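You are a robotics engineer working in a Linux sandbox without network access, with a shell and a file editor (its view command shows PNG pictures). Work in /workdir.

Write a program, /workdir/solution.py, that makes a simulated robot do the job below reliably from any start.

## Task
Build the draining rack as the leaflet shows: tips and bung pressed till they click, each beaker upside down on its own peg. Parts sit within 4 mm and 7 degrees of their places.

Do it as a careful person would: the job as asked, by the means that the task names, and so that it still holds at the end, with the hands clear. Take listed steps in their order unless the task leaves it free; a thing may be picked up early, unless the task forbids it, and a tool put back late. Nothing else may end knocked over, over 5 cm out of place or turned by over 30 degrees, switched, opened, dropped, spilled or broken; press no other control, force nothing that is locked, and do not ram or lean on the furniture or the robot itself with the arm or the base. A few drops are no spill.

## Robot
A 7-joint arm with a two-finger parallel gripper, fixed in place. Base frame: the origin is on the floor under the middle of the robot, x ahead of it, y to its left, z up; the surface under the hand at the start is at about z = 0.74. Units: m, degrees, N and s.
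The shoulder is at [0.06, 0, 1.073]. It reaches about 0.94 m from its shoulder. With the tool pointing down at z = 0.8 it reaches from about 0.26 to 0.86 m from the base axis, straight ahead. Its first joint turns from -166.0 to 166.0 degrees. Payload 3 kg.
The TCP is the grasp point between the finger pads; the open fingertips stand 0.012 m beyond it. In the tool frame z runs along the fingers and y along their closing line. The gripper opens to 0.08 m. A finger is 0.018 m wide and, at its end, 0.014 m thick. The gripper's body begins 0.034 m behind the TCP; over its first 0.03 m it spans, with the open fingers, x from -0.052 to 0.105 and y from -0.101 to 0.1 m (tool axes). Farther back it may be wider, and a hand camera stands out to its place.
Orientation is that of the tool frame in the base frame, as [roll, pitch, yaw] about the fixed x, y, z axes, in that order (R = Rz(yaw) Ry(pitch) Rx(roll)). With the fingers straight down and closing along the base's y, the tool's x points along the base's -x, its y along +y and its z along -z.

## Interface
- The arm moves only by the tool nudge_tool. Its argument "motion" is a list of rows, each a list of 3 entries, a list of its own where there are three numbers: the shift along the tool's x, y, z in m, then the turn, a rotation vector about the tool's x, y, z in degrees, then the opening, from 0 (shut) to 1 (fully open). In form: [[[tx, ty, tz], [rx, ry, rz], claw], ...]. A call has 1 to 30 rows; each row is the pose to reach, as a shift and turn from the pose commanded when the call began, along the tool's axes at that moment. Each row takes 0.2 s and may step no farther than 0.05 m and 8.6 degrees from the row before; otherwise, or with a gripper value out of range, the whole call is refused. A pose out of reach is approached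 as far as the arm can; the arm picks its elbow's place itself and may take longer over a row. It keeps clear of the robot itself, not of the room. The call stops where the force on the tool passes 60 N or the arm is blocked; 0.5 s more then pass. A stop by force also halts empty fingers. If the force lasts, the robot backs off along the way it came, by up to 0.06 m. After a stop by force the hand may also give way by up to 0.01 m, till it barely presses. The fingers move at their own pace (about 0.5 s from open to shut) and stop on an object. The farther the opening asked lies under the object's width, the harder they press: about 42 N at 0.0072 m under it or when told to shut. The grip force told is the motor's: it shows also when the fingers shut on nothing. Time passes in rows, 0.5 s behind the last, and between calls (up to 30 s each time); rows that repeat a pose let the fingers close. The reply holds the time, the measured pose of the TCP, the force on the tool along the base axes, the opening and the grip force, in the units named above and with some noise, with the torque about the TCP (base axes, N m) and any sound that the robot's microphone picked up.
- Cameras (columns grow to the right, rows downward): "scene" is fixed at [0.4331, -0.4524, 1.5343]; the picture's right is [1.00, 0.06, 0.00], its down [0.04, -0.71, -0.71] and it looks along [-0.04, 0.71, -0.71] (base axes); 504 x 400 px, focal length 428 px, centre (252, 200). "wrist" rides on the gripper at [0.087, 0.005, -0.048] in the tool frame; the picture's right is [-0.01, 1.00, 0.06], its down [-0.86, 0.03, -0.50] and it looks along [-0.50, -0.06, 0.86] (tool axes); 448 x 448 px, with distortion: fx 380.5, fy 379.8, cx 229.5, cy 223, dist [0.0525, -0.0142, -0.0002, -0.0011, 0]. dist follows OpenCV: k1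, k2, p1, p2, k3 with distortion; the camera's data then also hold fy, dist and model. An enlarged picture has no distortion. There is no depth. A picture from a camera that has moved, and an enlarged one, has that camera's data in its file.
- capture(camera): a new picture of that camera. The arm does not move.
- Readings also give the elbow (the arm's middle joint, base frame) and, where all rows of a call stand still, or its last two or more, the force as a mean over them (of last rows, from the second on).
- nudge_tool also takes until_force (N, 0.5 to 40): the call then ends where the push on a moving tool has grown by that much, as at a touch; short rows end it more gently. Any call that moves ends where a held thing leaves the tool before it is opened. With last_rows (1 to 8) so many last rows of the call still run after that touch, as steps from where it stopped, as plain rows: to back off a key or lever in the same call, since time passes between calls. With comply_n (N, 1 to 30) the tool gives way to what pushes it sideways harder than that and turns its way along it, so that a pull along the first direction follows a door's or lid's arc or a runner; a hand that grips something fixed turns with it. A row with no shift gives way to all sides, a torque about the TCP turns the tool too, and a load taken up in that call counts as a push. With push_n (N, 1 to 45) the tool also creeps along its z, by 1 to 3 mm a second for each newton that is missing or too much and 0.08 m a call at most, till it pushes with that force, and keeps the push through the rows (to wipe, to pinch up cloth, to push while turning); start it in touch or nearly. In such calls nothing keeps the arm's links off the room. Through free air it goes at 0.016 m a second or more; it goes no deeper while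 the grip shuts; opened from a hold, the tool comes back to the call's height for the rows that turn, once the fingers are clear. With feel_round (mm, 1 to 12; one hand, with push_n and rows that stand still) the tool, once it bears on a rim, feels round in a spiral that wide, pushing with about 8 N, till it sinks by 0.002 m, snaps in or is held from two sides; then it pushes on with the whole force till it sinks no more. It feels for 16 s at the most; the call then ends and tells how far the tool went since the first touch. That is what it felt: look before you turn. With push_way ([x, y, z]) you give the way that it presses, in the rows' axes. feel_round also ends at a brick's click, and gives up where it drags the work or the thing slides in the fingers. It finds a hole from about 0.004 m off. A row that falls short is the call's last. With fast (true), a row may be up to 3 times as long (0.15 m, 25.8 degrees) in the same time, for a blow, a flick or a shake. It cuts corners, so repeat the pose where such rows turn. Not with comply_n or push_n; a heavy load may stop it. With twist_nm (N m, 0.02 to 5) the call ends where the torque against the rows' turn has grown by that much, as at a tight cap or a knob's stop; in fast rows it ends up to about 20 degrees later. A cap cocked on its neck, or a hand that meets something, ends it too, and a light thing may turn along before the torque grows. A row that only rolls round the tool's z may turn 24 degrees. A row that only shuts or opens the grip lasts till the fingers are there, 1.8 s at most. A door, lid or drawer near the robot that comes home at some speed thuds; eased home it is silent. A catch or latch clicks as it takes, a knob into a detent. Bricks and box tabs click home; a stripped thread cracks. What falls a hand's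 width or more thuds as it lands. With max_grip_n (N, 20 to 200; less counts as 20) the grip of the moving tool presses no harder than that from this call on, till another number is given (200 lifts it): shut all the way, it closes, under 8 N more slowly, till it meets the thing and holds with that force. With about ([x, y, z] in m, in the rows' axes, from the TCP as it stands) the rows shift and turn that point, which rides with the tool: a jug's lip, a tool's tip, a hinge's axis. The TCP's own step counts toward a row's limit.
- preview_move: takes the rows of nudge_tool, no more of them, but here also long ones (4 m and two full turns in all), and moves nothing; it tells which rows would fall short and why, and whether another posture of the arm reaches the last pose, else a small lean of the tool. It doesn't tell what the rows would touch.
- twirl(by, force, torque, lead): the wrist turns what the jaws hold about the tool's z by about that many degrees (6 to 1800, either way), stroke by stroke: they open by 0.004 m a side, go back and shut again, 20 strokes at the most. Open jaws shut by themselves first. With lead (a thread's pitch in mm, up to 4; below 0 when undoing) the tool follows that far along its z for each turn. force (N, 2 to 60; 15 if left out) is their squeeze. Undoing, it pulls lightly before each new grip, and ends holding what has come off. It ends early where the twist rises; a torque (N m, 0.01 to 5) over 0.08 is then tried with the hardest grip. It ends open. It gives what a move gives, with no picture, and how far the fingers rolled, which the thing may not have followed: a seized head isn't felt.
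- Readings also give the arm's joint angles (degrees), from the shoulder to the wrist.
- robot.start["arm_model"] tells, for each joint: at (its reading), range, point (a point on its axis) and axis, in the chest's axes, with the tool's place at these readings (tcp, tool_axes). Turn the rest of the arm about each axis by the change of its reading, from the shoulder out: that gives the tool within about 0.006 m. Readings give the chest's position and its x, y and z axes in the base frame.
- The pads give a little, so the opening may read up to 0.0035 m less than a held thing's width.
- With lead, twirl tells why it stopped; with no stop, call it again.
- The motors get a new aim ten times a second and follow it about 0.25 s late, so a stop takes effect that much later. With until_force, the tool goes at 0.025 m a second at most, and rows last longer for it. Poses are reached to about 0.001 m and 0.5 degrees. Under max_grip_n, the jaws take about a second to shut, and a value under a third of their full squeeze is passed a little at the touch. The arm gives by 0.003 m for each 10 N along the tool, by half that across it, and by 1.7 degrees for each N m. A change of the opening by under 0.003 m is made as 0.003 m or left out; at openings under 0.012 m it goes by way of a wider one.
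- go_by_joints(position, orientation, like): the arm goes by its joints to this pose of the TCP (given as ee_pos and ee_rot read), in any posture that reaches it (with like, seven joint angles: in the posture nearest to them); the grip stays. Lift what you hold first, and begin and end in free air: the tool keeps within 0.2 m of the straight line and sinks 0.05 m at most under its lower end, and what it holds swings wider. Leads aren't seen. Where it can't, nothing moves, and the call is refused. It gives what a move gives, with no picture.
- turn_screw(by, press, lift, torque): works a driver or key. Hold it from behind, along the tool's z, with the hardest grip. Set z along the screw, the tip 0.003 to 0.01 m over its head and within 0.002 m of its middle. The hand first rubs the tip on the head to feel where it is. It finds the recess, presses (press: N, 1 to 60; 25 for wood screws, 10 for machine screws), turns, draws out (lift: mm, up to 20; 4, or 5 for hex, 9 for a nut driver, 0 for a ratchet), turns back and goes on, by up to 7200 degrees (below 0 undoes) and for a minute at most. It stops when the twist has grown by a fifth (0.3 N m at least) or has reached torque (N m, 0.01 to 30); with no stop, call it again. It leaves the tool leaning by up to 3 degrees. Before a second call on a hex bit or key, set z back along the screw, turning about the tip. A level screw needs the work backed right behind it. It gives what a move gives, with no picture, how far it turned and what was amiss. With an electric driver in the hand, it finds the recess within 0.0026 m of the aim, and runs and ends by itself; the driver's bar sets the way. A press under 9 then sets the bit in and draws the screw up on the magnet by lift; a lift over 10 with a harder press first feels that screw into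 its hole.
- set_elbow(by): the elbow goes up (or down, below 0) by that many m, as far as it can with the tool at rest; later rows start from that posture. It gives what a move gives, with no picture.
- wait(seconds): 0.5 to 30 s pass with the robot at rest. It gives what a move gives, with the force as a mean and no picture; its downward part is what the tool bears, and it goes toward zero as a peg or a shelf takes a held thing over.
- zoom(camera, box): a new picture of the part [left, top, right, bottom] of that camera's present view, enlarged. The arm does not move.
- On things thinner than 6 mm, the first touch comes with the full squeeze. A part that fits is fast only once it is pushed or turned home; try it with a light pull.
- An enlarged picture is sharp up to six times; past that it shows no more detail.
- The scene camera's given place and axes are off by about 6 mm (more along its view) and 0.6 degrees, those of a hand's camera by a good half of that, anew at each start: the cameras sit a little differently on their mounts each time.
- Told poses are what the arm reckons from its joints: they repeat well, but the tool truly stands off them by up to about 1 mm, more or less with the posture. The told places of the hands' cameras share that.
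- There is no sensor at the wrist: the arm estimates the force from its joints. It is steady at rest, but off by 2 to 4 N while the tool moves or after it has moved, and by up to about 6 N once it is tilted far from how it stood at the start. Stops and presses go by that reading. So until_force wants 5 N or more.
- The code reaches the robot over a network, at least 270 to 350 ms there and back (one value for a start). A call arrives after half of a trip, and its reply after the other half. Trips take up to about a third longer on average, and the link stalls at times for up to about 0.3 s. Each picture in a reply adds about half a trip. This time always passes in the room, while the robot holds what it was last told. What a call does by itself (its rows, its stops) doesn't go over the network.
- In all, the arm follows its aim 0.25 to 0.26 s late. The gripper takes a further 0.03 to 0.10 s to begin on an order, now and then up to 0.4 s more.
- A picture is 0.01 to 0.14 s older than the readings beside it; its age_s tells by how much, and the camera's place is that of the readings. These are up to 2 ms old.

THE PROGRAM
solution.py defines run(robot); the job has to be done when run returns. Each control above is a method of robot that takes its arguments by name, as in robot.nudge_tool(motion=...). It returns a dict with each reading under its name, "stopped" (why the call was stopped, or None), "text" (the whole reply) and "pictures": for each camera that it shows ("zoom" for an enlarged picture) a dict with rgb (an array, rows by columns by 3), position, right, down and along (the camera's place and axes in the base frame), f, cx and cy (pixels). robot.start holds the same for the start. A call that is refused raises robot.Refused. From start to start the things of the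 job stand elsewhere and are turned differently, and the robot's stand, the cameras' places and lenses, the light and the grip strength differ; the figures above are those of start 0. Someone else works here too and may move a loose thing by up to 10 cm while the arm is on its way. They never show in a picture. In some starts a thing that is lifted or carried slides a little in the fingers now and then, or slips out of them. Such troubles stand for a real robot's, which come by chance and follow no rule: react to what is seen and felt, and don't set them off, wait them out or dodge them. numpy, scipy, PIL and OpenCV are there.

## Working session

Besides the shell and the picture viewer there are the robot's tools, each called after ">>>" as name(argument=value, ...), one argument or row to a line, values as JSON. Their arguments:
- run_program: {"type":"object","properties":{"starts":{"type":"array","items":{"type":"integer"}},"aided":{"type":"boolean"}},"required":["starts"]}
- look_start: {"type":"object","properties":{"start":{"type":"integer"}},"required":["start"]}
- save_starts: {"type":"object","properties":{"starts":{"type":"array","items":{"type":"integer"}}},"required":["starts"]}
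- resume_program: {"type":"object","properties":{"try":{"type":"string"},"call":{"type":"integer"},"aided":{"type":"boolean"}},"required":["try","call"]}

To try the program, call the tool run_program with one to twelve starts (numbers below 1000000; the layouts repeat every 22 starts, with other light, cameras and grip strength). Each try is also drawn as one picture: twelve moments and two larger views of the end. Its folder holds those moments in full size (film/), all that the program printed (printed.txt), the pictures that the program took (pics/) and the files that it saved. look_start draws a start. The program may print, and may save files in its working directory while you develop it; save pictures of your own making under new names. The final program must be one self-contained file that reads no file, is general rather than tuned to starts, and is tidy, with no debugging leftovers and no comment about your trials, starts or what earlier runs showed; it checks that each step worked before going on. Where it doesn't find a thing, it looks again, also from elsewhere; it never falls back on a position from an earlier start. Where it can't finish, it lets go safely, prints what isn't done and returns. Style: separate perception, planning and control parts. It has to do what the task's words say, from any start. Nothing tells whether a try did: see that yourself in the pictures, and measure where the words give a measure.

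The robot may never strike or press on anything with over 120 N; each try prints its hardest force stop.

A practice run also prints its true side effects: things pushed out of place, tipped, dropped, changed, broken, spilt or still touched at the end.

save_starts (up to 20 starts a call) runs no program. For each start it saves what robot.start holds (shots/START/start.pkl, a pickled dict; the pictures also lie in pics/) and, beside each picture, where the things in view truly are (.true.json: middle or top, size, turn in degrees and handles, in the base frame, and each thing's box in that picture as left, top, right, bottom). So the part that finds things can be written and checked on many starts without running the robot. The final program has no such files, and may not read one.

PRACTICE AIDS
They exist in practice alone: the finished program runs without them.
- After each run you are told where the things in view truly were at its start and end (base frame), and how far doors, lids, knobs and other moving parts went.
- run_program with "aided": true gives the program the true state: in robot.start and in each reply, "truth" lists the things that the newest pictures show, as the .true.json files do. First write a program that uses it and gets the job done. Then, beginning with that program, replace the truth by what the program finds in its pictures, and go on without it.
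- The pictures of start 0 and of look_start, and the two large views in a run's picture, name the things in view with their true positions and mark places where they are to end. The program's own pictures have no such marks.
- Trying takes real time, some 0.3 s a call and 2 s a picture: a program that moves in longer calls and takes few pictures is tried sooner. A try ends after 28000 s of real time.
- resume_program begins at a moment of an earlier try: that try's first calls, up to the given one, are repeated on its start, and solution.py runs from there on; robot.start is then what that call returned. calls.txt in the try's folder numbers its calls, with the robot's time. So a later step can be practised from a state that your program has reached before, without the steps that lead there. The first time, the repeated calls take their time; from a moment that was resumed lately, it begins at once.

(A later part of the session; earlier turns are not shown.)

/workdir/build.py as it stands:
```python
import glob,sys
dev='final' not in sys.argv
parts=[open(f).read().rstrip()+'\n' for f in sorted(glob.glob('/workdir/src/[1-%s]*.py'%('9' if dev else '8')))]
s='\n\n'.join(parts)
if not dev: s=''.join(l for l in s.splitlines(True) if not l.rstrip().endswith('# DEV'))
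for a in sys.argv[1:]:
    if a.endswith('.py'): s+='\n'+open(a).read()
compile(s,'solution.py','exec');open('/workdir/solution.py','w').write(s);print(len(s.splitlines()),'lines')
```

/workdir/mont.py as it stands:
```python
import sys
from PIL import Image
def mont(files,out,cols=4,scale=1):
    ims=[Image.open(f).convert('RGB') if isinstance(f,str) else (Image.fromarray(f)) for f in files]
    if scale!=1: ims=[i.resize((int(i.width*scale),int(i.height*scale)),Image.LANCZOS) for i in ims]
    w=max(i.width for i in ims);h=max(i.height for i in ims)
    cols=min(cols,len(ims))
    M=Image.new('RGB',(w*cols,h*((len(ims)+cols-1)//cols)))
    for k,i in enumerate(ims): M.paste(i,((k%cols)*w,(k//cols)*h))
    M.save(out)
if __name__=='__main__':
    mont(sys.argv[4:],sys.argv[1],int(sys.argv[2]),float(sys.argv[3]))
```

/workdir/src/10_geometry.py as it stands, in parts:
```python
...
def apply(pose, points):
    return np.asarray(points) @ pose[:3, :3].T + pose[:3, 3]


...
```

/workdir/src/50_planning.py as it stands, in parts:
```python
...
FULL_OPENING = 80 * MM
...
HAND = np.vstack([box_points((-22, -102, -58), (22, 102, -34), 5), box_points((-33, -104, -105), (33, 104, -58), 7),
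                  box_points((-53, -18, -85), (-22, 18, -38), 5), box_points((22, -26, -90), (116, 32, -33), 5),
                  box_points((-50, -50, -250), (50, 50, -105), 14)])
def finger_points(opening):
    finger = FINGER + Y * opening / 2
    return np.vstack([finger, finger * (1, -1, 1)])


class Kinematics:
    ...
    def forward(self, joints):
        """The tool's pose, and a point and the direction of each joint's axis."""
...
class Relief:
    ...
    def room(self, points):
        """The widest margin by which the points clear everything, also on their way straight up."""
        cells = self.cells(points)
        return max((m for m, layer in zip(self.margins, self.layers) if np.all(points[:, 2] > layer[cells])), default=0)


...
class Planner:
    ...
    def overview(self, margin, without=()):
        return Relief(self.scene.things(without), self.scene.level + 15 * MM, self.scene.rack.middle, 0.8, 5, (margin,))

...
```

```bash
cd /workdir && cat src/40_scene.py src/50_planning.py
```

```text
# ======================================================================================
# Perception: what is where
# ======================================================================================

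LEAST_QUALITY = 0.3


def rest_poses(kind):
    """The ways in which a part stands upright; a hoop leans in its holders."""
    yaws = [0] if kind.round else range(0, 180, 9)
    leans = (-6, 0, 6) if kind.name == "hoop" else (0,)
    return [frame(Z * 2 * MM, turn(Z * yaw) @ turn(Y * lean)) for yaw in yaws for lean in leans]


class Scene:
    """The rack, the leaflet, the rims of the trays and all parts, loose or fitted."""

    def __init__(self, rack, scale, shoulder):
        self.rack, self.level, self.shoulder = rack, rack.pose[2, 3], shoulder
        self.kinds = {kind.name: replace(kind, scale=scale) for kind in PARTS}
        self.leaflet, self.hues = None, []
        self.loose, self.fitted = [], {}
        self.rims, self.surveyed = np.empty((0, 3)), rack.corners[:, :2]

    def things(self, without=()):
        return [thing for thing in (self.rack, self.leaflet, *self.loose, *self.fitted.values())
                if thing and thing not in without]

    def spots(self, centre, reach):
        spots = grid((*centre[:2], self.level), reach, 4 * MM).reshape(-1, 3)
        distances = np.linalg.norm((spots - self.shoulder)[:, :2], axis=1)
        return spots[(distances > 0.25) & (distances < 1.0) & (np.linalg.norm((spots - centre)[:, :2], axis=1) < reach)]

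    def bare(self, spots, radius):
        """Which spots are surely on the table, with neither a rim nor a thing within the radius."""
        known = np.vstack([self.surveyed, apply(self.leaflet.pose, self.leaflet.shape.skin)[:, :2]])
        taken = np.vstack([self.rims, *(apply(thing.pose, thing.shape.cloud[::20]) for thing in self.things())])
        return (Delaunay(known).find_simplex(spots[:, :2]) >= 0) & (cKDTree(taken[:, :2]).query(spots[:, :2])[0] > radius)

    def missing(self, kind):
        return len(kind.seats) - sum(thing.kind is kind for thing in self.things())

    def seat(self, kind, number):
        return self.rack.pose @ frame(np.array(kind.seats[number]) * kind.mm)

    def confirms(self, thing, views, replaced=None):
        """Whether a fitted thing met enough edges, and has the colour that it should have."""
        others = self.things([thing, replaced])
        return thing.quality > LEAST_QUALITY and (not thing.kind or tinted_share(thing, views, others) > 0.4)

    def update(self, part, views):
        """Fits a part to the views again, also starting from leaning poses; tells whether it is still there."""
        leans = [0 * X] + [7 * toward(angle) for angle in range(0, 360, 60) if part.shape.high[2] > 0.05]
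        fits = [refined(replace(part, pose=turned(part.pose, lean)), views, self.things([part]), (3, 3, 2, 3, 3, 4))
                for lean in leans]
        fresh = max(fits, key=lambda thing: thing.quality + 0.02 * (thing is fits[0]))
        if fresh.sightings > 0.2 and self.confirms(fresh, views, part):
            part.pose, part.quality = fresh.pose, fresh.quality
            return True
        return False

    def drop_absent(self, views):
        """Forgets the loose parts whose places are in plain view and empty; returns them."""
        fits = [(part, refined(part, views, self.things(), (2, 2, 1, 1, 1, 2), (4, 1.5))) for part in self.loose]
        absent = [part for part, fresh in fits if fresh.sightings > 0.6 and not self.confirms(fresh, views, part)]
        self.loose = [part for part in self.loose if part not in absent]
        return absent

    def move_rack(self, pose):
        for part in self.fitted.values():
            part.pose = pose @ inverse(self.rack.pose) @ part.pose
        self.rack.pose = pose

    def find_leaflet(self, views):
        """Finds the leaflet by its plan of the finished rack, and reads the beakers' colours off it."""
        facing = heading(self.shoulder - self.rack.middle)
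        rests = [frame(Z * LEAFLET_FOOT, turn(Z * (facing + 90 + yaw)) @ turn(X * LEAFLET_SLOPE))
                 for yaw in range(-72, 73, 8)]
        panel, sheet = Shape(PANEL), Shape(LEAFLET, spacing=3)
        found = [refined(Thing(panel, pose), views, spread=(4, 4, 1, 0.3, 0.3, 5))
                 for pose in candidates(panel, "vivid", views, self.spots(self.rack.middle, 0.6), rests, 8)]
        found = [refined(Thing(sheet, thing.pose), views, spread=(3, 3, 1, 0.5, 0.5, 2), reaches=(8, 4, 2))
                 for thing in found if thing.quality > 0.45]
        if found:
            self.leaflet = max(found, key=lambda thing: thing.quality)
            discs = [Thing(Shape([Piece([(5, 0, 0), (4, 0.1, 0), (0, 0.1, 0)], at=(*at, 0))]), self.leaflet.pose)
                     for at in PANEL_DISCS]
            self.hues = [mean_hue(disc, views) for disc in discs]

    def find_parts(self, kinds, views, spots, rests=rest_poses):
        """Adds the parts of these kinds that are still missing and show on one of the spots."""
        known, found = self.things(), []
        for kind in kinds:
            for pose in candidates(kind.shape, kind.tint, views, spots, rests(kind), 2 * len(kind.seats) + 6):
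                part = refined(Thing(kind.shape, pose, kind), views, known, (4, 4, 2, 4, 4, 5), (6, 4, 2.5, 1.2))
                tinted = min(tinted_share(part, views, known) / 0.7, 1)
                found.append((part.quality * tinted * min(part.sightings / 2, 1), part))
        for score, part in sorted(found, key=lambda entry: -entry[0]):
            if score > LEAST_QUALITY and self.missing(part.kind) and not any(map(part.overlaps, self.things())):
                part.hue = mean_hue(part, views, self.things())
                self.loose.append(part)
                self.surveyed = np.vstack([self.surveyed, part.corners[:, :2]])
        self.found = found  # DEV

    def find_rims(self, views):
        """Finds long straight edges near the table top: the rims of the trays and the table's own edges."""
        plane = grid(self.rack.pose[:3, 3] + Z * 7 * MM, 0.62, 2 * MM)
        votes, seen = np.zeros((2, *plane.shape[:2]), np.float32)
        for view in views:
            bare = np.uint8(view.clear)
            for thing in self.things():
                cv2.fillConvexPoly(bare, cv2.convexHull(np.int32(view.project(thing.corners).clip(-9999, 9999))), 0)
            bare = cv2.erode(bare, np.ones((7, 7)))
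            edges = np.uint8(np.linalg.norm(np.float32(np.dstack(view.slopes)), axis=2) > 3.5 * 64)
            pixels = view.project(plane)
            votes += view.sample(cv2.morphologyEx(edges, cv2.MORPH_CLOSE, np.ones((3, 3))) & bare, pixels)
            seen += view.sample(bare, pixels)
        votes, seen = np.float32(votes > 0.6 * seen), np.float32(seen > 0)
        rims = np.zeros(votes.shape, np.uint8)
        for angle in range(0, 180, 2):
            end = np.rint(32 * toward(angle)[:2]).astype(int)
            line = cv2.line(np.zeros((65, 65), np.uint8), 32 - end, 32 + end, 1)
            for_it, in_all = (cv2.filter2D(layer, -1, line / line.sum()) for layer in (votes, seen))
            rims |= cv2.dilate(np.uint8((for_it > 0.93 * in_all) & (in_all > 0.55)), line)
        inset = cv2.GaussianBlur(np.float32(rims), (0, 0), 2.0)
        self.rims = plane[(inset > 0.3) & (inset > 0.93 * cv2.dilate(inset, np.ones((3, 3))))]
# ======================================================================================
# Planning
# ======================================================================================

FULL_OPENING = 80 * MM
PLAY = 9 * MM


def tool_rotation(yaw, pitch=0.0):
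    """Fingers down and the camera looking along the yaw; a pitch swings the fingers toward the camera."""
    return turn(Z * yaw) @ np.diag([-1.0, 1.0, -1.0]) @ turn(Y * pitch)


def box_points(low, high, spacing):
    axes = [np.linspace(a, b, int(np.ceil((b - a) / spacing)) + 1) for a, b in zip(low, high)]
    points = np.stack(np.meshgrid(*axes), axis=-1).reshape(-1, 3)
    return points[np.any((points == low) | (points == high), axis=1)] * MM


FINGER = np.vstack([box_points((-9, 0, -12), (9, 14, 12), 2), box_points((-11, 5, -34), (11, 27, -10), 3)])
HAND = np.vstack([box_points((-22, -102, -58), (22, 102, -34), 5), box_points((-33, -104, -105), (33, 104, -58), 7),
                  box_points((-53, -18, -85), (-22, 18, -38), 5), box_points((22, -26, -90), (116, 32, -33), 5),
                  box_points((-50, -50, -250), (50, 50, -105), 14)])


def finger_points(opening):
    finger = FINGER + Y * opening / 2
    return np.vstack([finger, finger * (1, -1, 1)])


class Kinematics:
    def __init__(self, start):
        model = start["arm_model"]
        chest = frame(start["chest position"], np.array(start["chest axes"]).T)
        self.rest, self.limits = np.array(model["at"]), np.array(model["range"])
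        self.points = apply(chest, model["point"])
        self.axes = unit(np.array(model["axis"]) @ chest[:3, :3].T)
        self.tool = chest @ frame(model["tcp"], Rotation.from_matrix(np.array(model["tool_axes"]).T).as_matrix())
        self.shoulder = self.points[0]

    def forward(self, joints):
        """The tool's pose, and a point and the direction of each joint's axis."""
        pose, lines = np.eye(4), []
        for point, axis, angle in zip(self.points, self.axes, joints - self.rest):
            lines.append((apply(pose, point), pose[:3, :3] @ axis))
            rotation = turn(axis * angle)
            pose = pose @ frame(point - rotation @ point, rotation)
        return pose @ self.tool, np.array(lines)

    def solve(self, pose, reserve=6.0):
        """Joint angles for the pose with the elbow up and well inside all limits, or None."""
        bearing = heading(pose[:3, 3] - self.shoulder)
        joints = np.array([bearing, 20, 0, 100, 0, 60, wrapped(bearing + 135 - heading(pose[:3, 1])) - 45])
        for _ in range(20):
            tool, lines = self.forward(joints)
            error = np.r_[(pose - tool)[:3, 3], 0.2 * cv2.Rodrigues(pose[:3, :3] @ tool[:3, :3].T)[0].ravel()]
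            if np.linalg.norm(error) < 1e-4:
                joints[6] = wrapped(joints[6] + 45) - 45
                inside = np.all((joints > self.limits[:, 0] + 5 + reserve) & (joints < self.limits[:, 1] - 5 - reserve))
                return joints if inside and joints[3] > 30 + reserve and joints[5] > 5 + reserve else None
            slopes = np.c_[np.cross(lines[:, 1], tool[:3, 3] - lines[:, 0]), 0.2 * lines[:, 1]].T
            slopes[:, 2] = 0
            step = np.degrees(slopes.T @ np.linalg.solve(slopes @ slopes.T + 1e-5 * np.eye(6), error))
            joints = joints + step * min(1, 25 / np.abs(step).max())
        return None


class Relief:
    """Height maps of the things round a place, grown by each of some margins (mm)."""

    def __init__(self, things, floor, centre, reach=0.25, step=1, margins=(1, 2, 3, 5, 8, 12, 17)):
        self.corner, self.step, self.margins = centre[:2] - reach, step * MM, margins
        self.size = int(2 * reach / self.step)
        heights = np.full((self.size, self.size), floor, np.float32)
        for thing in things:
            if gap(thing.middle, centre) < 1.5 * reach + thing.shape.radius:
                points = apply(thing.pose, thing.shape.cloud)
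                np.maximum.at(heights, self.cells(points), np.float32(points[:, 2]))
        heights[[0, -1]] = heights[:, [0, -1]] = floor
        discs = [np.uint8(np.linalg.norm(grid(np.zeros(3), m // step, 1), axis=2) < m // step + 0.5) for m in margins]
        self.layers = [cv2.dilate(heights, disc) + margin * MM for disc, margin in zip(discs, margins)]

    def cells(self, points):
        return tuple(np.clip((points[:, :2] - self.corner) / self.step, 0, self.size - 1).astype(int).T)

    def room(self, points):
        """The widest margin by which the points clear everything, also on their way straight up."""
        cells = self.cells(points)
        return max((m for m, layer in zip(self.margins, self.layers) if np.all(points[:, 2] > layer[cells])), default=0)


@dataclass
class Transfer:
    """How to move a part: the tool's pose in the part's frame, and the part's pose at the end."""
    part: Thing
    grip: np.ndarray
    width: float
    goal: np.ndarray
    cost: float


class Planner:
    def __init__(self, kinematics, camera, scene):
        self.kinematics, self.camera, self.scene = kinematics, camera, scene

    def overview(self, margin, without=()):
        return Relief(self.scene.things(without), self.scene.level + 15 * MM, self.scene.rack.middle, 0.8, 5, (margin,))

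    def route(self, start, goal, body, margin):
        """Poses from above the start to above the goal along which the body's points keep the margin."""
        relief, shoulder = self.overview(margin), self.kinematics.shoulder

        def moved(pose, height, reach):
            outward = (pose[:3, 3] - shoulder) * (1, 1, 0)
            return shifted(pose, Z * max(height - pose[2, 3], 0) - unit(outward) * max(gap(outward, 0 * Z) - reach, 0))

        def clear(poses):
            return all(relief.room(apply(pose, body)) for pose in poses)

        lowest = min(start[2, 3], goal[2, 3])
        options = itertools.product(np.arange(0, 0.46, 0.015), (1.0, 0.7, 0.6, 0.5))
        for rise, reach in sorted(options, key=lambda option: option[0] - 0.2 * option[1]):
            corners = [moved(pose, lowest + rise, r) for pose, r in ((start, 1), (start, reach), (goal, reach), (goal, 1))]
            if not clear(corners):
                continue
            corners = corners[:1] + [b for a, b in zip(corners, corners[1:]) if not np.allclose(a, b)]
            joints = [self.kinematics.solve(pose, 0.0) for pose in corners]
            if any(angles is None for angles in joints):
                continue
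            legs = [[self.kinematics.forward(angles)[0] for angles in np.linspace(a, b, int(np.abs(b - a).max() / 2) + 2)]
                    for a, b in zip(joints, joints[1:])]
            if all(map(clear, legs)):
                return legs
        return None

    def viewpoint(self, thing, unlike, distances=(0.26, 0.33, 0.42)):
        """A free pose that shows as much as possible of the thing, from another side than the given pose does."""
        relief, others = self.overview(30), self.scene.things([thing])
        body = np.vstack([HAND, finger_points(FULL_OPENING)])
        old_way = thing.middle - (unlike @ self.camera.in_tool)[:3, 3]
        options = []
        for yaw, tilt, distance in itertools.product(range(0, 360, 20), (10, 25, 38), distances):
            pose = looking_at(self.camera, thing.middle, yaw, tilt, distance)
            if relief.room(apply(pose, body)):
                eye = (pose @ self.camera.in_tool)[:3, 3]
                points = apply(thing.pose, thing.shape.outline(apply(inverse(thing.pose), eye), 30)[0])
                spread = min(angle_between(old_way, thing.middle - eye), 45) / 45
                turning = difference(pose, unlike)[1] / 360
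                options.append((1.5 * hidden_by(others, eye, points).mean() - spread + turning + 2 * distance, pose))
        options.sort(key=lambda option: option[0])
        return next((pose for _, pose in options if self.kinematics.solve(pose) is not None), None)

    def crowding(self, tool, opening, relief, floor):
        """A cost for how little room the hand has in this pose."""
        fingers = apply(tool, finger_points(opening))
        if fingers[:, 2].min() < floor + 1.5 * MM:
            return np.inf
        hand = apply(tool, HAND)
        finger_room = relief.room(fingers)
        hand_room = min(relief.room(hand), (hand[:, 2].min() - self.scene.level) / MM - 10)
        if finger_room < 1 or hand_room < 3:
            return np.inf
        cost = 6 * max(1 - finger_room / 8, 0) ** 2 + 8 * max(1 - hand_room / 17, 0) ** 2
        low = fingers[fingers[:, 2] < self.scene.level + 12 * MM, :2]
        rims = self.scene.rims[np.abs(self.scene.rims - tool[:3, 3]).max(axis=1) < 0.07, :2]
        if len(low) and len(rims):
            cost += np.sqrt(np.exp(-(cKDTree(low).query(rims)[0] / (3 * MM)) ** 2).sum())
        return cost

    def best_spin(self, kind, pose, grip, opening, relief, floor, rise, like=None):
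        """Of the part's equivalent poses the one in which the grip is easiest, and its cost."""
        options = []
        for spin in range(0, 360, 10 if kind.round else 180):
            spun = pose @ frame(rotation=turn(Z * spin))
            tool = spun @ grip
            slant = angle_between(tool[:3, 2], -Z)
            if slant < 75 and abs(tool[2, 1]) < 0.35:
                easiest = tool_rotation(heading(tool[:3, 3] - self.kinematics.shoulder) + 45)
                turning = difference(tool, frame(rotation=easiest) if like is None else like)[1]
                options.append((self.crowding(tool, opening, relief, floor) + (slant / 30) ** 2 + turning / 300, spun))
        for cost, spun in sorted(options, key=lambda option: option[0]):
            if cost < np.inf and all(self.kinematics.solve(shifted(spun @ grip, Z * up)) is not None for up in (0, rise)):
                return cost, spun
        return np.inf, None

    def transfer(self, part, goal, like=None, without=(), limit=np.inf):
        """The easiest way to take the part where it is and to set it down at the goal, or None."""
        kind, others = part.kind, self.scene.things([part, *without])
        here, there = (Relief(others, 0, pose[:3, 3]) for pose in (part.pose, goal))
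        floor, best = part.corners[:, 2].min(), Transfer(part, None, 0, goal, limit)
        pitches = (0, 10, -10, 20, -20, 30, -30, 40, 47)
        for pitch, hold, flip in itertools.product(pitches, kind.holds, (0, 180)):
            grip = frame(np.array(hold.at) * kind.mm, tool_rotation(hold.yaw + flip, pitch))
            width, cost = hold.width * kind.mm, hold.cost + abs(pitch) / 20
            if cost + (pitch / 30) ** 2 >= best.cost or (flip and not any(hold.at[:2])):
                continue
            taking, start = self.best_spin(kind, part.pose, grip, width + PLAY, here, floor, 0.13, like)
            if cost + taking < best.cost:
                setting, end = self.best_spin(kind, goal, grip, width + PLAY, there, self.scene.level, 0.1)
                if cost + taking + setting < best.cost:
                    best = Transfer(part, inverse(part.pose) @ start @ grip, width, end @ inverse(start) @ part.pose,
                                    cost + taking + setting)
        return best if best.cost < limit else None

    def blocker(self, part, goal, cost):
        """The loose part whose removal helps most to get at this one, if it helps much."""
        near = sorted((other for other in self.scene.loose if other is not part and other.kind.stands
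                       and gap(other.middle, part.middle) < 0.14), key=lambda other: gap(other.middle, part.middle))
        for count in (1, 2, 3):
            plans = [(plan.cost, group[0]) for group in itertools.combinations(near[:5], count)
                     if (plan := self.transfer(part, goal, without=group, limit=min(cost - 4, 4 + 2 * count)))]
            if plans or cost < np.inf:
                return min(plans, key=lambda plan: plan[0])[1] if plans else None
        return None

    def parking(self, part):
        """A transfer of the part to a flat spot where it is in nobody's way."""
        scene = self.scene
        spots = scene.spots(part.middle, 0.5)[::5]
        spots = spots[scene.bare(spots, part.shape.high[0] + 12 * MM)]
        cost = np.linalg.norm(spots - part.middle, axis=1)
        for other in scene.loose:
            if other is not part:
                wanted = 0.15 if other.shape.high[2] < part.shape.high[2] - 0.025 else 0.11
                cost += 20 * np.maximum(wanted - np.linalg.norm((spots - other.middle)[:, :2], axis=1), 0)
        cost += 10 * np.maximum(np.linalg.norm((spots - scene.shoulder)[:, :2], axis=1) - 0.76, 0)
        plans = []
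        while len(plans) < 6 and np.isfinite(cost).any():
            k = cost.argmin()
            plan = self.transfer(part, frame(spots[k] + Z * 2 * MM))
            plans.append((cost[k] + plan.cost / 5 if plan else np.inf, plan))
            cost[np.linalg.norm(spots - spots[k], axis=1) < 0.03] = np.inf
        return min(plans, key=lambda entry: entry[0], default=(0, None))[1]


def looking_at(camera, target, yaw, tilt, distance):
    """The tool pose in which the camera sees the target along the yaw, tilted up from straight down."""
    position, way = camera.in_tool[:3, 3], camera.in_tool[:3, 2]
    rotation = tool_rotation(yaw, heading((way[2], -way[0])) - tilt)
    return frame(target - rotation @ (position + distance * way), rotation)
```

```bash
cd /workdir && cat src/60_control.py src/70_job.py src/90_dev.py lib.py
```

```text
# ======================================================================================
# Control
# ======================================================================================

ROW_TIME, MOST_ROWS = 0.2, 30


class Setback(Exception):
    """A step did not go as planned."""


class Arm:
    """Moves the tool to poses in the base frame, and keeps track of the pose last commanded."""

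    def __init__(self, robot, camera):
        self.robot, self.camera, self.reading = robot, camera, robot.start
        self.kinematics = Kinematics(robot.start)
        self.aim, self.opening = self.pose, self.width

    @property
    def pose(self):
        return tool_pose(self.reading)

    @property
    def width(self):
        return self.reading["grip_width"]

    def look(self):
        return View(self.robot.capture(camera="wrist")["pictures"]["wrist"], self.camera, self.width)

    def send(self, poses, **options):
        """Runs one row for each pose; tells whether the tool got through them without a stop."""
        for first in range(0, len(poses), MOST_ROWS):
            chunk = poses[first:first + MOST_ROWS]
            steps = [inverse(self.aim) @ pose for pose in chunk]
            claw = float(np.clip(self.opening / FULL_OPENING, 0, 1))
            rows = [[step[:3, 3].tolist(), turn_vector(step[:3, :3]).tolist(), claw] for step in steps]
            self.reading = self.robot.nudge_tool(motion=rows, **options)
            distance, angle = difference(self.pose, chunk[-1])
            on_course = not self.reading["stopped"] and distance < 1.5 * MM and angle < 0.7
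            self.aim = chunk[-1] if on_course else self.pose
            if self.reading["stopped"]:
                return False
        return True

    def follow(self, path, speed=0.22, **options):
        """Goes along the poses, gently at both ends."""
        path = [self.aim, *path]
        spans = [max(distance / speed, angle / 40, 1e-9) for distance, angle in map(difference, path, path[1:])]
        total, ramp = sum(spans), min(0.4, sum(spans))
        times = np.linspace(0, total + ramp, int(np.ceil((total + ramp) / ROW_TIME)) + 1)[1:]
        done = sum(sign * np.maximum(times - begin, 0) ** 2 for sign, begin in ((1, 0), (-1, ramp), (-1, total)))
        places = np.interp(done / (2 * ramp), np.r_[0, np.cumsum(spans)], np.arange(len(path))) * (1 - 1e-9)
        return self.send([between(path[int(place)], path[int(place) + 1], place % 1) for place in places], **options)

    def move(self, *path, **options):
        if not self.follow(path, **options):
            raise Setback(f"the arm was stopped: {self.reading['stopped']}")

    def swing(self, path):
        """Goes by the joints to the end of a path through free air, which also sets the elbow upright."""
        goal, joints = path[-1], self.kinematics.solve(path[-1], 0.0)
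        angles = Rotation.from_matrix(goal[:3, :3]).as_euler("xyz", degrees=True)
        try:
            self.reading = self.robot.go_by_joints(position=goal[:3, 3].tolist(), orientation=angles.tolist(),
                                                   like=joints.tolist())
        except self.robot.Refused:
            self.move(*path)
        self.aim = self.pose if self.reading["stopped"] else goal
        if self.reading["stopped"]:
            raise Setback(f"the arm was stopped: {self.reading['stopped']}")

    def grip(self, opening, **options):
        self.opening = opening
        self.send([self.aim] * 2, **options)

    def push(self, force, seconds, **options):
        """Presses straight down with the force."""
        way = self.aim[:3, :3].T @ -Z
        self.send([self.aim] * round(seconds / ROW_TIME), push_n=force, push_way=way.tolist(), **options)
# ======================================================================================
# The job
# ======================================================================================

ROUGH_LEVEL = 0.74


class Job:
    def __init__(self, robot):
        self.camera = Camera(robot.start)
        self.arm = Arm(robot, self.camera)
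        self.kinematics = self.arm.kinematics
        self.scene = self.planner = None

    # Looking

    def sweep(self, bearings, radius, distance, tilt):
        """Yields views from high above, along an arc round the shoulder."""
        for bearing in bearings:
            target = (self.kinematics.shoulder + radius * toward(bearing)) * (1, 1, 0) + Z * ROUGH_LEVEL
            joints = self.kinematics.solve(looking_at(self.camera, target, bearing, tilt, distance))
            if joints is not None:
                self.arm.swing(self.kinematics.path(self.arm.reading["joint angles"], joints))
                yield self.arm.look()

    def overlook(self, bearing):
        return [*self.sweep(bearing + np.arange(-60, 61, 20), 0.48, 0.44, 10),
                *self.sweep(bearing + np.arange(48, -49, -16), 0.76, 0.48, 25)]

    def survey(self):
        """Finds the rack, calibrates the camera on it, and finds the leaflet and all parts."""
        self.arm.opening = FULL_OPENING
        self.arm.move(shifted(self.arm.aim, Z * max(ROUGH_LEVEL + 0.38 - self.arm.aim[2, 3], 0)))
        search = itertools.chain(self.sweep((25, 50, 0, -25, 75), 0.54, 0.48, 12),
                                 self.sweep(range(100, -81, -20), 0.45, 0.45, 5),
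                                 self.sweep(range(-75, 101, 15), 0.68, 0.48, 20))
        sighting = next(filter(None, (spot_rack(view, ROUGH_LEVEL) for view in search)), None)
        if not sighting:
            raise Setback("the rack's base is nowhere to be seen")
        bearing = heading(sighting[0][:3, 3] - self.kinematics.shoulder)
        views = self.overlook(bearing)
        self.camera.cast = np.median([np.median(tones(view.rgb[view.clear][::7]), axis=0)[1:] for view in views], axis=0)
        self.take_bearings(views, [])
        close = []
        for yaw, tilt, distance in (-85, 35, 0.3), (0, 42, 0.32), (0, 0, 0.28), (85, 35, 0.3), (170, 25, 0.3):
            pose = looking_at(self.camera, self.scene.rack.middle, bearing + yaw, tilt, distance)
            if self.planner.is_free(pose):
                self.travel(pose)
                close.append(self.arm.look())
        self.take_bearings(views, close)
        scene = self.scene
        scene.find_parts(scene.kinds.values(), views + close, scene.spots(scene.rack.middle, 0.65))
        scene.find_rims(views)

    def take_bearings(self, views, close):
        found = calibrate(self.camera, views + close, ROUGH_LEVEL)
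        if not found or found[0].quality < 0.45:
            raise Setback("the rack's base can't be made out")
        self.scene = Scene(*found, self.kinematics.shoulder)
        self.planner = Planner(self.kinematics, self.camera, self.scene)
        self.scene.find_leaflet(views)
        if not self.scene.leaflet:
            raise Setback("the leaflet is nowhere to be seen")

    def search_near(self, place, reach=0.16):
        """Looks round a place from three sides for whatever parts are missing."""
        scene, views = self.scene, []
        bearing = heading(place - scene.shoulder)
        target = np.r_[place[:2], scene.level + 0.03]
        for yaw in (-70, 0, 70):
            poses = (looking_at(self.camera, target, bearing + share * yaw, tilt, distance)
                     for share, tilt, distance in itertools.product((1, 0.6), (20, 30), (0.38, 0.45)))
            pose = next(filter(self.planner.is_free, poses), None)
            if pose is not None:
                self.travel(pose)
                views.append(self.arm.look())
        scene.drop_absent(views)
        scene.find_parts(list(filter(scene.missing, scene.kinds.values())), views, scene.spots(place, reach))

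    # Moving

    def travel(self, goal, load=None):
        """Goes to the goal over everything in the way; the load is a held part in the tool frame."""
        body = [HAND, finger_points(max(self.arm.opening, self.arm.width))] + ([load.corners] if load else [])
        by_joints = not load and abs(self.arm.reading["joint angles"][2]) > 10 and self.planner.is_free(goal)
        legs = self.planner.route(self.arm.aim, goal, np.vstack(body), 55 if by_joints else 20)
        if legs is None:
            raise Setback("there is no free way for the arm")
        if by_joints and legs:
            if difference(self.arm.aim, legs[0][0])[0] > MM:
                self.arm.move(legs[0][0])
            for leg in legs:
                self.arm.swing(leg)
            if difference(self.arm.aim, goal)[0] > MM:
                self.arm.move(goal)
        else:
            self.arm.move(*itertools.chain(*legs), goal)

    # Handling

    def choose(self, kind, number):
        """The part for a seat and the plan to bring it there; the plan is None if the hand has no room."""
        parts = [part for part in self.scene.loose if part.kind is kind]
        if kind.name == "beaker":
            open_seats = [n for n in range(len(kind.seats)) if (kind.name, n) not in self.scene.fitted]
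            errors = [[wrapped(part.hue - self.scene.hues[n]) ** 2 for part in parts] for n in open_seats]
            parts = [parts[linear_sum_assignment(errors)[1][open_seats.index(number)]]]
        best = None
        for part in sorted(parts, key=lambda part: gap(part.middle, self.scene.rack.middle)):
            limit = best.cost - 0.3 if best else np.inf
            best = self.planner.transfer(part, self.scene.seat(kind, number), limit=limit) or best
        return (best.part if best else parts[0]), best

    def check_still_there(self, part, views):
        there = self.scene.update(part, views)
        absent = self.scene.drop_absent(views[-1:])
        if not there and part in self.scene.loose:
            self.scene.loose.remove(part)
            absent.append(part)
        if absent:
            self.lost += absent
            raise Setback(f"the {absent[0].kind.name} is no longer where it was")

    def take(self, plan):
        """Has a close look at the part, grips it and lifts it. Returns the plan as carried out."""
        arm, part = self.arm, plan.part

        def above():
            tool = part.pose @ plan.grip
            return shifted(tool, Z * (part.corners[:, 2].max() + 0.045 - tool[2, 3]))

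        views = []
        side = self.planner.viewpoint(part, above())
        if side is not None:
            self.travel(side)
            views.append(arm.look())
        arm.opening = plan.width + PLAY
        self.travel(above())
        views.append(arm.look())
        self.check_still_there(part, views)
        plan = self.planner.transfer(part, plan.goal, like=arm.aim)
        if not plan:
            raise Setback(f"there is no room to grip the {part.kind.name}")
        arm.opening, tool = plan.width + PLAY, part.pose @ plan.grip
        if difference(arm.aim, above())[1] > 3 or difference(arm.aim, above())[0] > 5 * MM:
            self.travel(above())
        arm.move(above(), shifted(above(), -Z * 0.025), speed=0.08)
        arm.move(tool, speed=0.025, until_force=8)
        views.append(arm.look())
        self.check_still_there(part, views)
        arm.grip(0, max_grip_n=part.kind.squeeze)
        held = inverse(arm.pose) @ part.pose
        held = turned(held, np.cross(held[:3, :3] @ plan.grip[:3, 1], Y) * 180 / np.pi, 0 * Z)
        held = shifted(held, -Y * (held @ plan.grip)[1, 3])
        self.scene.loose.remove(part)
        self.held = replace(part, pose=held)
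        self.in_hand(arm.look())  # DEV
        arm.move(shifted(arm.aim, Z * 0.03), speed=0.06)
        self.in_hand(arm.look())
        return plan

    def in_hand(self, view):
        tool = view.pose @ inverse(self.camera.in_tool)
        fresh = refined(replace(self.held, pose=tool @ self.held.pose), [view], (), (2, 2, 2, 2, 2, 2), (3, 1.5, 0.8))
        note('hand', self.held.kind.name, 'w %.1f' % (self.arm.width * 1000), dpose(self.held.pose, inverse(tool) @ fresh.pose), 'q %.2f s %.2f' % (fresh.quality, fresh.sightings))  # DEV
        return fresh

    def put(self, plan, seated):
        arm, scene, kind = self.arm, self.scene, self.held.kind
        depth = kind.depth * kind.mm if seated else 4 * MM
        goal = inverse(scene.rack.pose) @ plan.goal

        def tool(height):
            return shifted(scene.rack.pose @ goal @ inverse(self.held.pose), Z * height)

        self.travel(tool(depth + 0.015), self.held)
        view = arm.look()
        carried = self.in_hand(view)
        if seated:
            rack = refined(scene.rack, [view], [carried, *scene.things()], (1, 1, 0.1, 0.01, 0.01, 0.4), (3, 1.5, 1))
            note('rack', dpose(scene.rack.pose, rack.pose), 'q %.2f s %.2f' % (rack.quality, rack.sightings))  # DEV
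            if rack.quality > 0.45:
                scene.move_rack(rack.pose)
        arm.move(tool(depth + 4 * MM), speed=0.06)
        arm.follow([tool(-5 * MM)], speed=0.025, until_force=7)
        note('touch', dpose(tool(0), arm.pose))  # DEV
        if seated and arm.pose[2, 3] - tool(0)[2, 3] > 2.5 * MM:
            arm.push(45 if kind.clicks else 12, 2, feel_round=4)
            note('pushed', dpose(tool(0), arm.pose))  # DEV
        self.in_hand(arm.look())  # DEV
        part = replace(self.held, pose=arm.pose @ self.held.pose)
        arm.grip(plan.width + PLAY)
        self.held = None
        arm.move(shifted(arm.aim, Z * (part.corners[:, 2].max() + 0.05 - arm.aim[2, 3])), speed=0.08)
        return part

    def inspect(self, part):
        views = [self.arm.look()]
        side = self.planner.viewpoint(part, self.arm.aim)
        if side is not None:
            self.travel(side)
            views.append(self.arm.look())
        return self.scene.update(part, views)

    def fit_part(self, kind, number):
        scene = self.scene
        part, plan = self.choose(kind, number)
        while not plan or plan.cost > 7:
            blocker = self.planner.blocker(part, scene.seat(kind, number), plan.cost if plan else np.inf)
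            aside = blocker and self.planner.parking(blocker)
            if not aside:
                break
            scene.loose.append(self.put(self.take(aside), False))
            self.inspect(scene.loose[-1])
            part, plan = self.choose(kind, number)
        if not plan:
            raise Setback(f"there is no room to grip the {kind.name}")
        part = scene.fitted[kind.name, number] = self.put(self.take(plan), True)
        ok = self.inspect(part)
        note('SEATED', kind.name, number, ok, 'q %.2f' % part.quality, (inverse(scene.seat(kind, number)) @ part.pose)[:3, 3] * 1000, 'tilt %.1f' % angle_between(part.pose[:3, 2], Z))  # DEV

    def run(self):
        self.lost, self.held = [], None
        self.survey()
        for kind in self.scene.kinds.values():
            for number in range(len(kind.seats)):
                for _ in range(3):
                    try:
                        self.fit_part(kind, number)
                        break
                    except Setback as setback:
                        print(f"{kind.name} {number + 1}: {setback}")
                        self.arm.move(shifted(self.arm.aim, Z * 0.05))
                        while self.lost:
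                            self.search_near(self.lost.pop().middle)


def run(robot):
    Job(robot).run()
# ---- development only ----
import pickle, time, traceback
np.set_printoptions(precision=1, suppress=True, linewidth=200)
_LOG = open('dev.txt', 'w'); _CALLS = []; _T0 = time.time(); _print = print
def note(*a):
    _print('%3d' % len(_CALLS), *a, file=_LOG, flush=True)
def print(*a):
    note('PRINT', *a); _print(*a)
def dpose(a, b):
    return '%s %s' % ((b - a)[:3, 3] * 1000, turn_vector(b[:3, :3] @ a[:3, :3].T))
class _Spy:
    def __init__(s, r): s.r = r; s.start = r.start; s.Refused = r.Refused
    def __getattr__(s, name):
        def call(**k):
            try: rep = getattr(s.r, name)(**k)
            except s.Refused as e:
                note('REFUSED', name, e); raise
            rec = {a: b for a, b in rep.items() if a != 'pictures'}
            _CALLS.append((name, k, rec))
            if 'ee_pos' in rep:
                std = ('time_s', 'ee_', 'force:', 'wrist_t', 'grip_w', 'finger_f', 'joint a', 'elbow', 'chest')
                extra = [l for l in rep['text'].split('\n') if not l.startswith(std)]
                note('  >', name[:5], len(k.get('motion', '')), {a: b for a, b in k.items() if a not in ('motion', 'position', 'orientation', 'like', 'push_way')} or '',
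                     't%.0f' % rep['time_s'], np.array(rep['ee_pos']) * 1000, 'F', np.array(rep['force']), 'w%.1f' % (rep['grip_width'] * 1000), 'g%.0f' % rep['finger_force'], 'j3 %.0f' % rep['joint angles'][2], *extra)
            return rep
        return call
def _wrap(cls, name, fn):
    old = getattr(cls, name)
    def new(self, *a, **k):
        return fn(old, self, *a, **k)
    setattr(cls, name, new)
def _upd(old, self, part, views, *a, **k):
    p = part.pose; r = old(self, part, views, *a, **k)
    note('update', part.kind.name, r, len(views), dpose(p, part.pose), 'q %.2f z %.1f tilt %.1f' % (part.quality, (part.corners[:, 2].min() - self.level) * 1000, angle_between(part.pose[:3, 2], Z)))
    return r
_wrap(Scene, 'update', _upd)
def _conf(old, self, thing, views, *a, **k):
    r = old(self, thing, views, *a, **k)
    if not r: note('unconfirmed', thing.kind and thing.kind.name, thing.middle * 1000, 'q %.2f s %.2f' % (thing.quality, thing.sightings))
    return r
_wrap(Scene, 'confirms', _conf)
def _fp(old, self, *a, **k):
    n = list(self.loose); r = old(self, *a, **k)
    for sc, p in self.found:
        if p in self.loose and p not in n: note('found', p.kind.name, p.middle * 1000, 'score %.2f tilt %.0f hue %.0f' % (sc, angle_between(p.pose[:3, 2], Z), p.hue))
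    note('missing', [k.name for k in self.kinds.values() if self.missing(k)], 'level %.1f' % (self.level * 1000), 'scale %.3f' % self.kinds['peg'].scale, np.array(self.hues))
    return r
_wrap(Scene, 'find_parts', _fp)
def _state(job):
    sc = job.scene
    return dict(n=len(_CALLS), error=job.camera.error, cast=job.camera.cast, told=job.camera.told, scale=sc.kinds['peg'].scale, rack=sc.rack.pose, leaflet=sc.leaflet.pose, rims=sc.rims, hues=sc.hues,
                loose=[(p.kind.name, p.pose, p.hue) for p in sc.loose], fitted={k: (p.pose, p.hue) for k, p in sc.fitted.items()}, surveyed=sc.surveyed)
_STATES = []
def _take(old, self, plan, *a, **k):
    _STATES.append(_state(self))
    note('TAKE', plan.part.kind.name, plan.part.middle * 1000, 'cost %.1f pitch %.0f w %.0f' % (plan.cost, angle_between(plan.grip[:3, 2], -Z), plan.width * 1000), 'real %.0f' % (time.time() - _T0))
    return old(self, plan, *a, **k)
_wrap(Job, 'take', _take)
_run = run
def run(robot):
    try: _run(_Spy(robot))
    except Exception:
        print(traceback.format_exc()[-900:])
    pickle.dump(dict(calls=_CALLS, states=_STATES, start={k: v for k, v in robot.start.items()}), open('dev.pkl', 'wb'))
    _print('real %.0f s, cpu %.0f s, %d calls' % (time.time() - _T0, time.process_time(), len(_CALLS)))
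import glob,pickle,time,sys,json,os
os.environ.setdefault('OPENBLAS_NUM_THREADS','1')
for _f in sorted(glob.glob('/workdir/src/[1-8]*.py')): exec(compile(open(_f).read(),_f,'exec'))
from mont import mont
np.set_printoptions(precision=2,suppress=True,linewidth=170)
def draw(view,things,k=2,others=()):
    im=cv2.resize(view.rgb,None,fx=k,fy=k,interpolation=cv2.INTER_CUBIC)
    for t in things:
        _,px,_,_=outline(t.shape,view,inverse(view.pose)@t.pose,[o for o in others if o is not t])
        for u,v in (px+.5)*k-.5: cv2.circle(im,(int(round(u)),int(round(v))),1 if k>1.5 else 0,(255,0,0),-1)
    return im
```

```bash
cd /workdir && python3 - <<'E'
p='src/50_planning.py';s=open(p).read()
s=s.replace('''    def solve(self, pose, reserve=6.0):''','''    def path(self, start, end):
        """The tool's poses while all joints turn evenly from one posture to another."""
        steps = int(np.abs(np.subtract(end, start)).max() / 2) + 2
        return [self.forward(joints)[0] for joints in np.linspace(start, end, steps)]

    def solve(self, pose, reserve=6.0):''')
s=s.replace('''            legs = [[self.kinematics.forward(angles)[0] for angles in np.linspace(a, b, int(np.abs(b - a).max() / 2) + 2)]
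                    for a, b in zip(joints, joints[1:])]
''','''            legs = list(map(self.kinematics.path, joints, joints[1:]))
''')
s=s.replace('''    def route(self, start, goal, body, margin):''','''    def is_free(self, pose):
        """Whether the open hand can get to this pose and has plenty of room there."""
        body = np.vstack([HAND, finger_points(FULL_OPENING)])
        return self.kinematics.solve(pose) is not None and self.overview(55).room(apply(pose, body)) > 0

    def route(self, start, goal, body, margin):''')
open(p,'w').write(s)
E
python3 build.py
```

```text
1440 lines
```

>>> run_program(
  starts=[0,9],
  aided=true,
)

```text
start 0: the program ran to its end; ended at 968 s after 489 calls; force stops 0; side effects: rack tip1 on the floor; picture: runs/009_start0/film.png
truly, at the start (base frame, m): rack base middle [0.451, 0.34, 0.756], turned -46.0 degrees; plate hoop middle [0.579, 0.137, 0.789], turned -70.0 degrees; plate hoop middle [0.596, 0.09, 0.789], turned -70.0 degrees; plate hoop middle [0.612, 0.044, 0.789], turned -70.0 degrees; cup peg middle [0.679, 0.146, 0.793], turned -126.0 degrees; blue beaker middle [0.376, 0.806, 0.774], turned -2.0 degrees; cup peg middle [0.665, 0.085, 0.793], turned -163.0 degrees; yellow beaker middle [0.231, 0.596, 0.778], turned -15.0 degrees; cup peg middle [0.685, 0.055, 0.793], turned -160.0 degrees; red beaker middle [0.36, 0.656, 0.778], turned -171.0 degrees; cup peg middle [0.709, -0.033, 0.793], turned 72.0 degrees; green beaker middle [0.245, 0.68, 0.778], turned 10.0 degrees; chopstick pot middle [0.319, 0.591, 0.783], turned 91.0 degrees; pot insert middle [0.636, -0.053, 0.795], turned -141.0 degrees; sponge dish middle [0.506, 0.022, 0.756], turned -89.0 degrees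; dish grate middle [0.541, -0.069, 0.762], turned -16.0 degrees
truly, at the end (base frame, m): rack base middle [0.453, 0.328, 0.756], turned -48.0 degrees; plate hoop middle [0.376, 0.349, 0.801], turned -48.0 degrees; plate hoop middle [0.351, 0.376, 0.801], turned -47.0 degrees; plate hoop middle [0.326, 0.403, 0.801], turned -47.0 degrees; blue beaker middle [0.408, 0.452, 0.825], turned -74.0 degrees; yellow beaker middle [0.462, 0.396, 0.831], turned -39.0 degrees; cup peg middle [0.547, 0.43, 0.748], turned 47.0 degrees; red beaker middle [0.512, 0.336, 0.789], turned 148.0 degrees; cup peg middle [0.607, 0.38, 0.748], turned 33.0 degrees; green beaker middle [0.567, 0.282, 0.789], turned -27.0 degrees; chopstick pot middle [0.414, 0.307, 0.795], turned 97.0 degrees; pot insert middle [0.413, 0.308, 0.811], turned -101.0 degrees; sponge dish middle [0.473, 0.242, 0.768], turned 132.0 degrees; dish grate middle [0.475, 0.243, 0.778], turned 132.0 degrees; peg tip middle [0.441, 0.342, 0.765], turned -169.0 degrees; peg tip middle [0.565, 0.388, 0.75], turned 107.0 degrees
real 965 s, cpu 80 s, 489 calls

start 9: the program ran to its end; ended at 962 s after 489 calls; force stops 0; side effects: none; picture: runs/009_start9/film.png
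truly, at the start (base frame, m): rack base middle [0.417, 0.346, 0.754], turned -39.0 degrees; plate hoop middle [0.58, 0.194, 0.789], turned -34.0 degrees; plate hoop middle [0.622, 0.165, 0.789], turned -34.0 degrees; plate hoop middle [0.665, 0.136, 0.789], turned -34.0 degrees; cup peg middle [0.638, 0.26, 0.794], turned -34.0 degrees; blue beaker middle [0.294, 0.773, 0.772], turned 116.0 degrees; cup peg middle [0.684, 0.206, 0.792], turned -60.0 degrees; yellow beaker middle [0.069, 0.616, 0.777], turned -106.0 degrees; cup peg middle [0.718, 0.195, 0.792], turned 122.0 degrees; green beaker middle [0.343, 0.594, 0.777], turned -81.0 degrees; cup peg middle [0.798, 0.135, 0.792], turned -114.0 degrees; red beaker middle [0.168, 0.642, 0.777], turned 14.0 degrees; chopstick pot middle [0.216, 0.703, 0.783], turned 20.0 degrees; pot insert middle [0.724, 0.083, 0.795], turned -93.0 degrees; sponge dish middle [0.568, 0.076, 0.754], turned -136.0 degrees; dish grate middle [0.646, 0.019, 0.76], turned -168.0 degrees
truly, at the end (base frame, m): rack base middle [0.418, 0.346, 0.754], turned -40.0 degrees; plate hoop middle [0.335, 0.356, 0.802], turned -40.0 degrees; plate hoop middle [0.306, 0.379, 0.803], turned -40.0 degrees; plate hoop middle [0.277, 0.404, 0.803], turned -38.0 degrees; cup peg middle [0.355, 0.46, 0.806], turned 7.0 degrees; blue beaker middle [0.354, 0.46, 0.84], turned 97.0 degrees; yellow beaker middle [0.418, 0.408, 0.826], turned -145.0 degrees; cup peg middle [0.478, 0.358, 0.806], turned -148.0 degrees; green beaker middle [0.478, 0.358, 0.839], turned -127.0 degrees; red beaker middle [0.541, 0.305, 0.826], turned -25.0 degrees; chopstick pot middle [0.38, 0.319, 0.795], turned 22.0 degrees; pot insert middle [0.379, 0.318, 0.811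], turned -56.0 degrees; sponge dish middle [0.452, 0.26, 0.766], turned 140.0 degrees; dish grate middle [0.451, 0.26, 0.776], turned -40.0 degrees; peg tip middle [0.564, 0.417, 0.745], turned 36.0 degrees; peg tip middle [0.475, 0.395, 0.761], turned -3.0 degrees
real 1029 s, cpu 80 s, 489 calls
```

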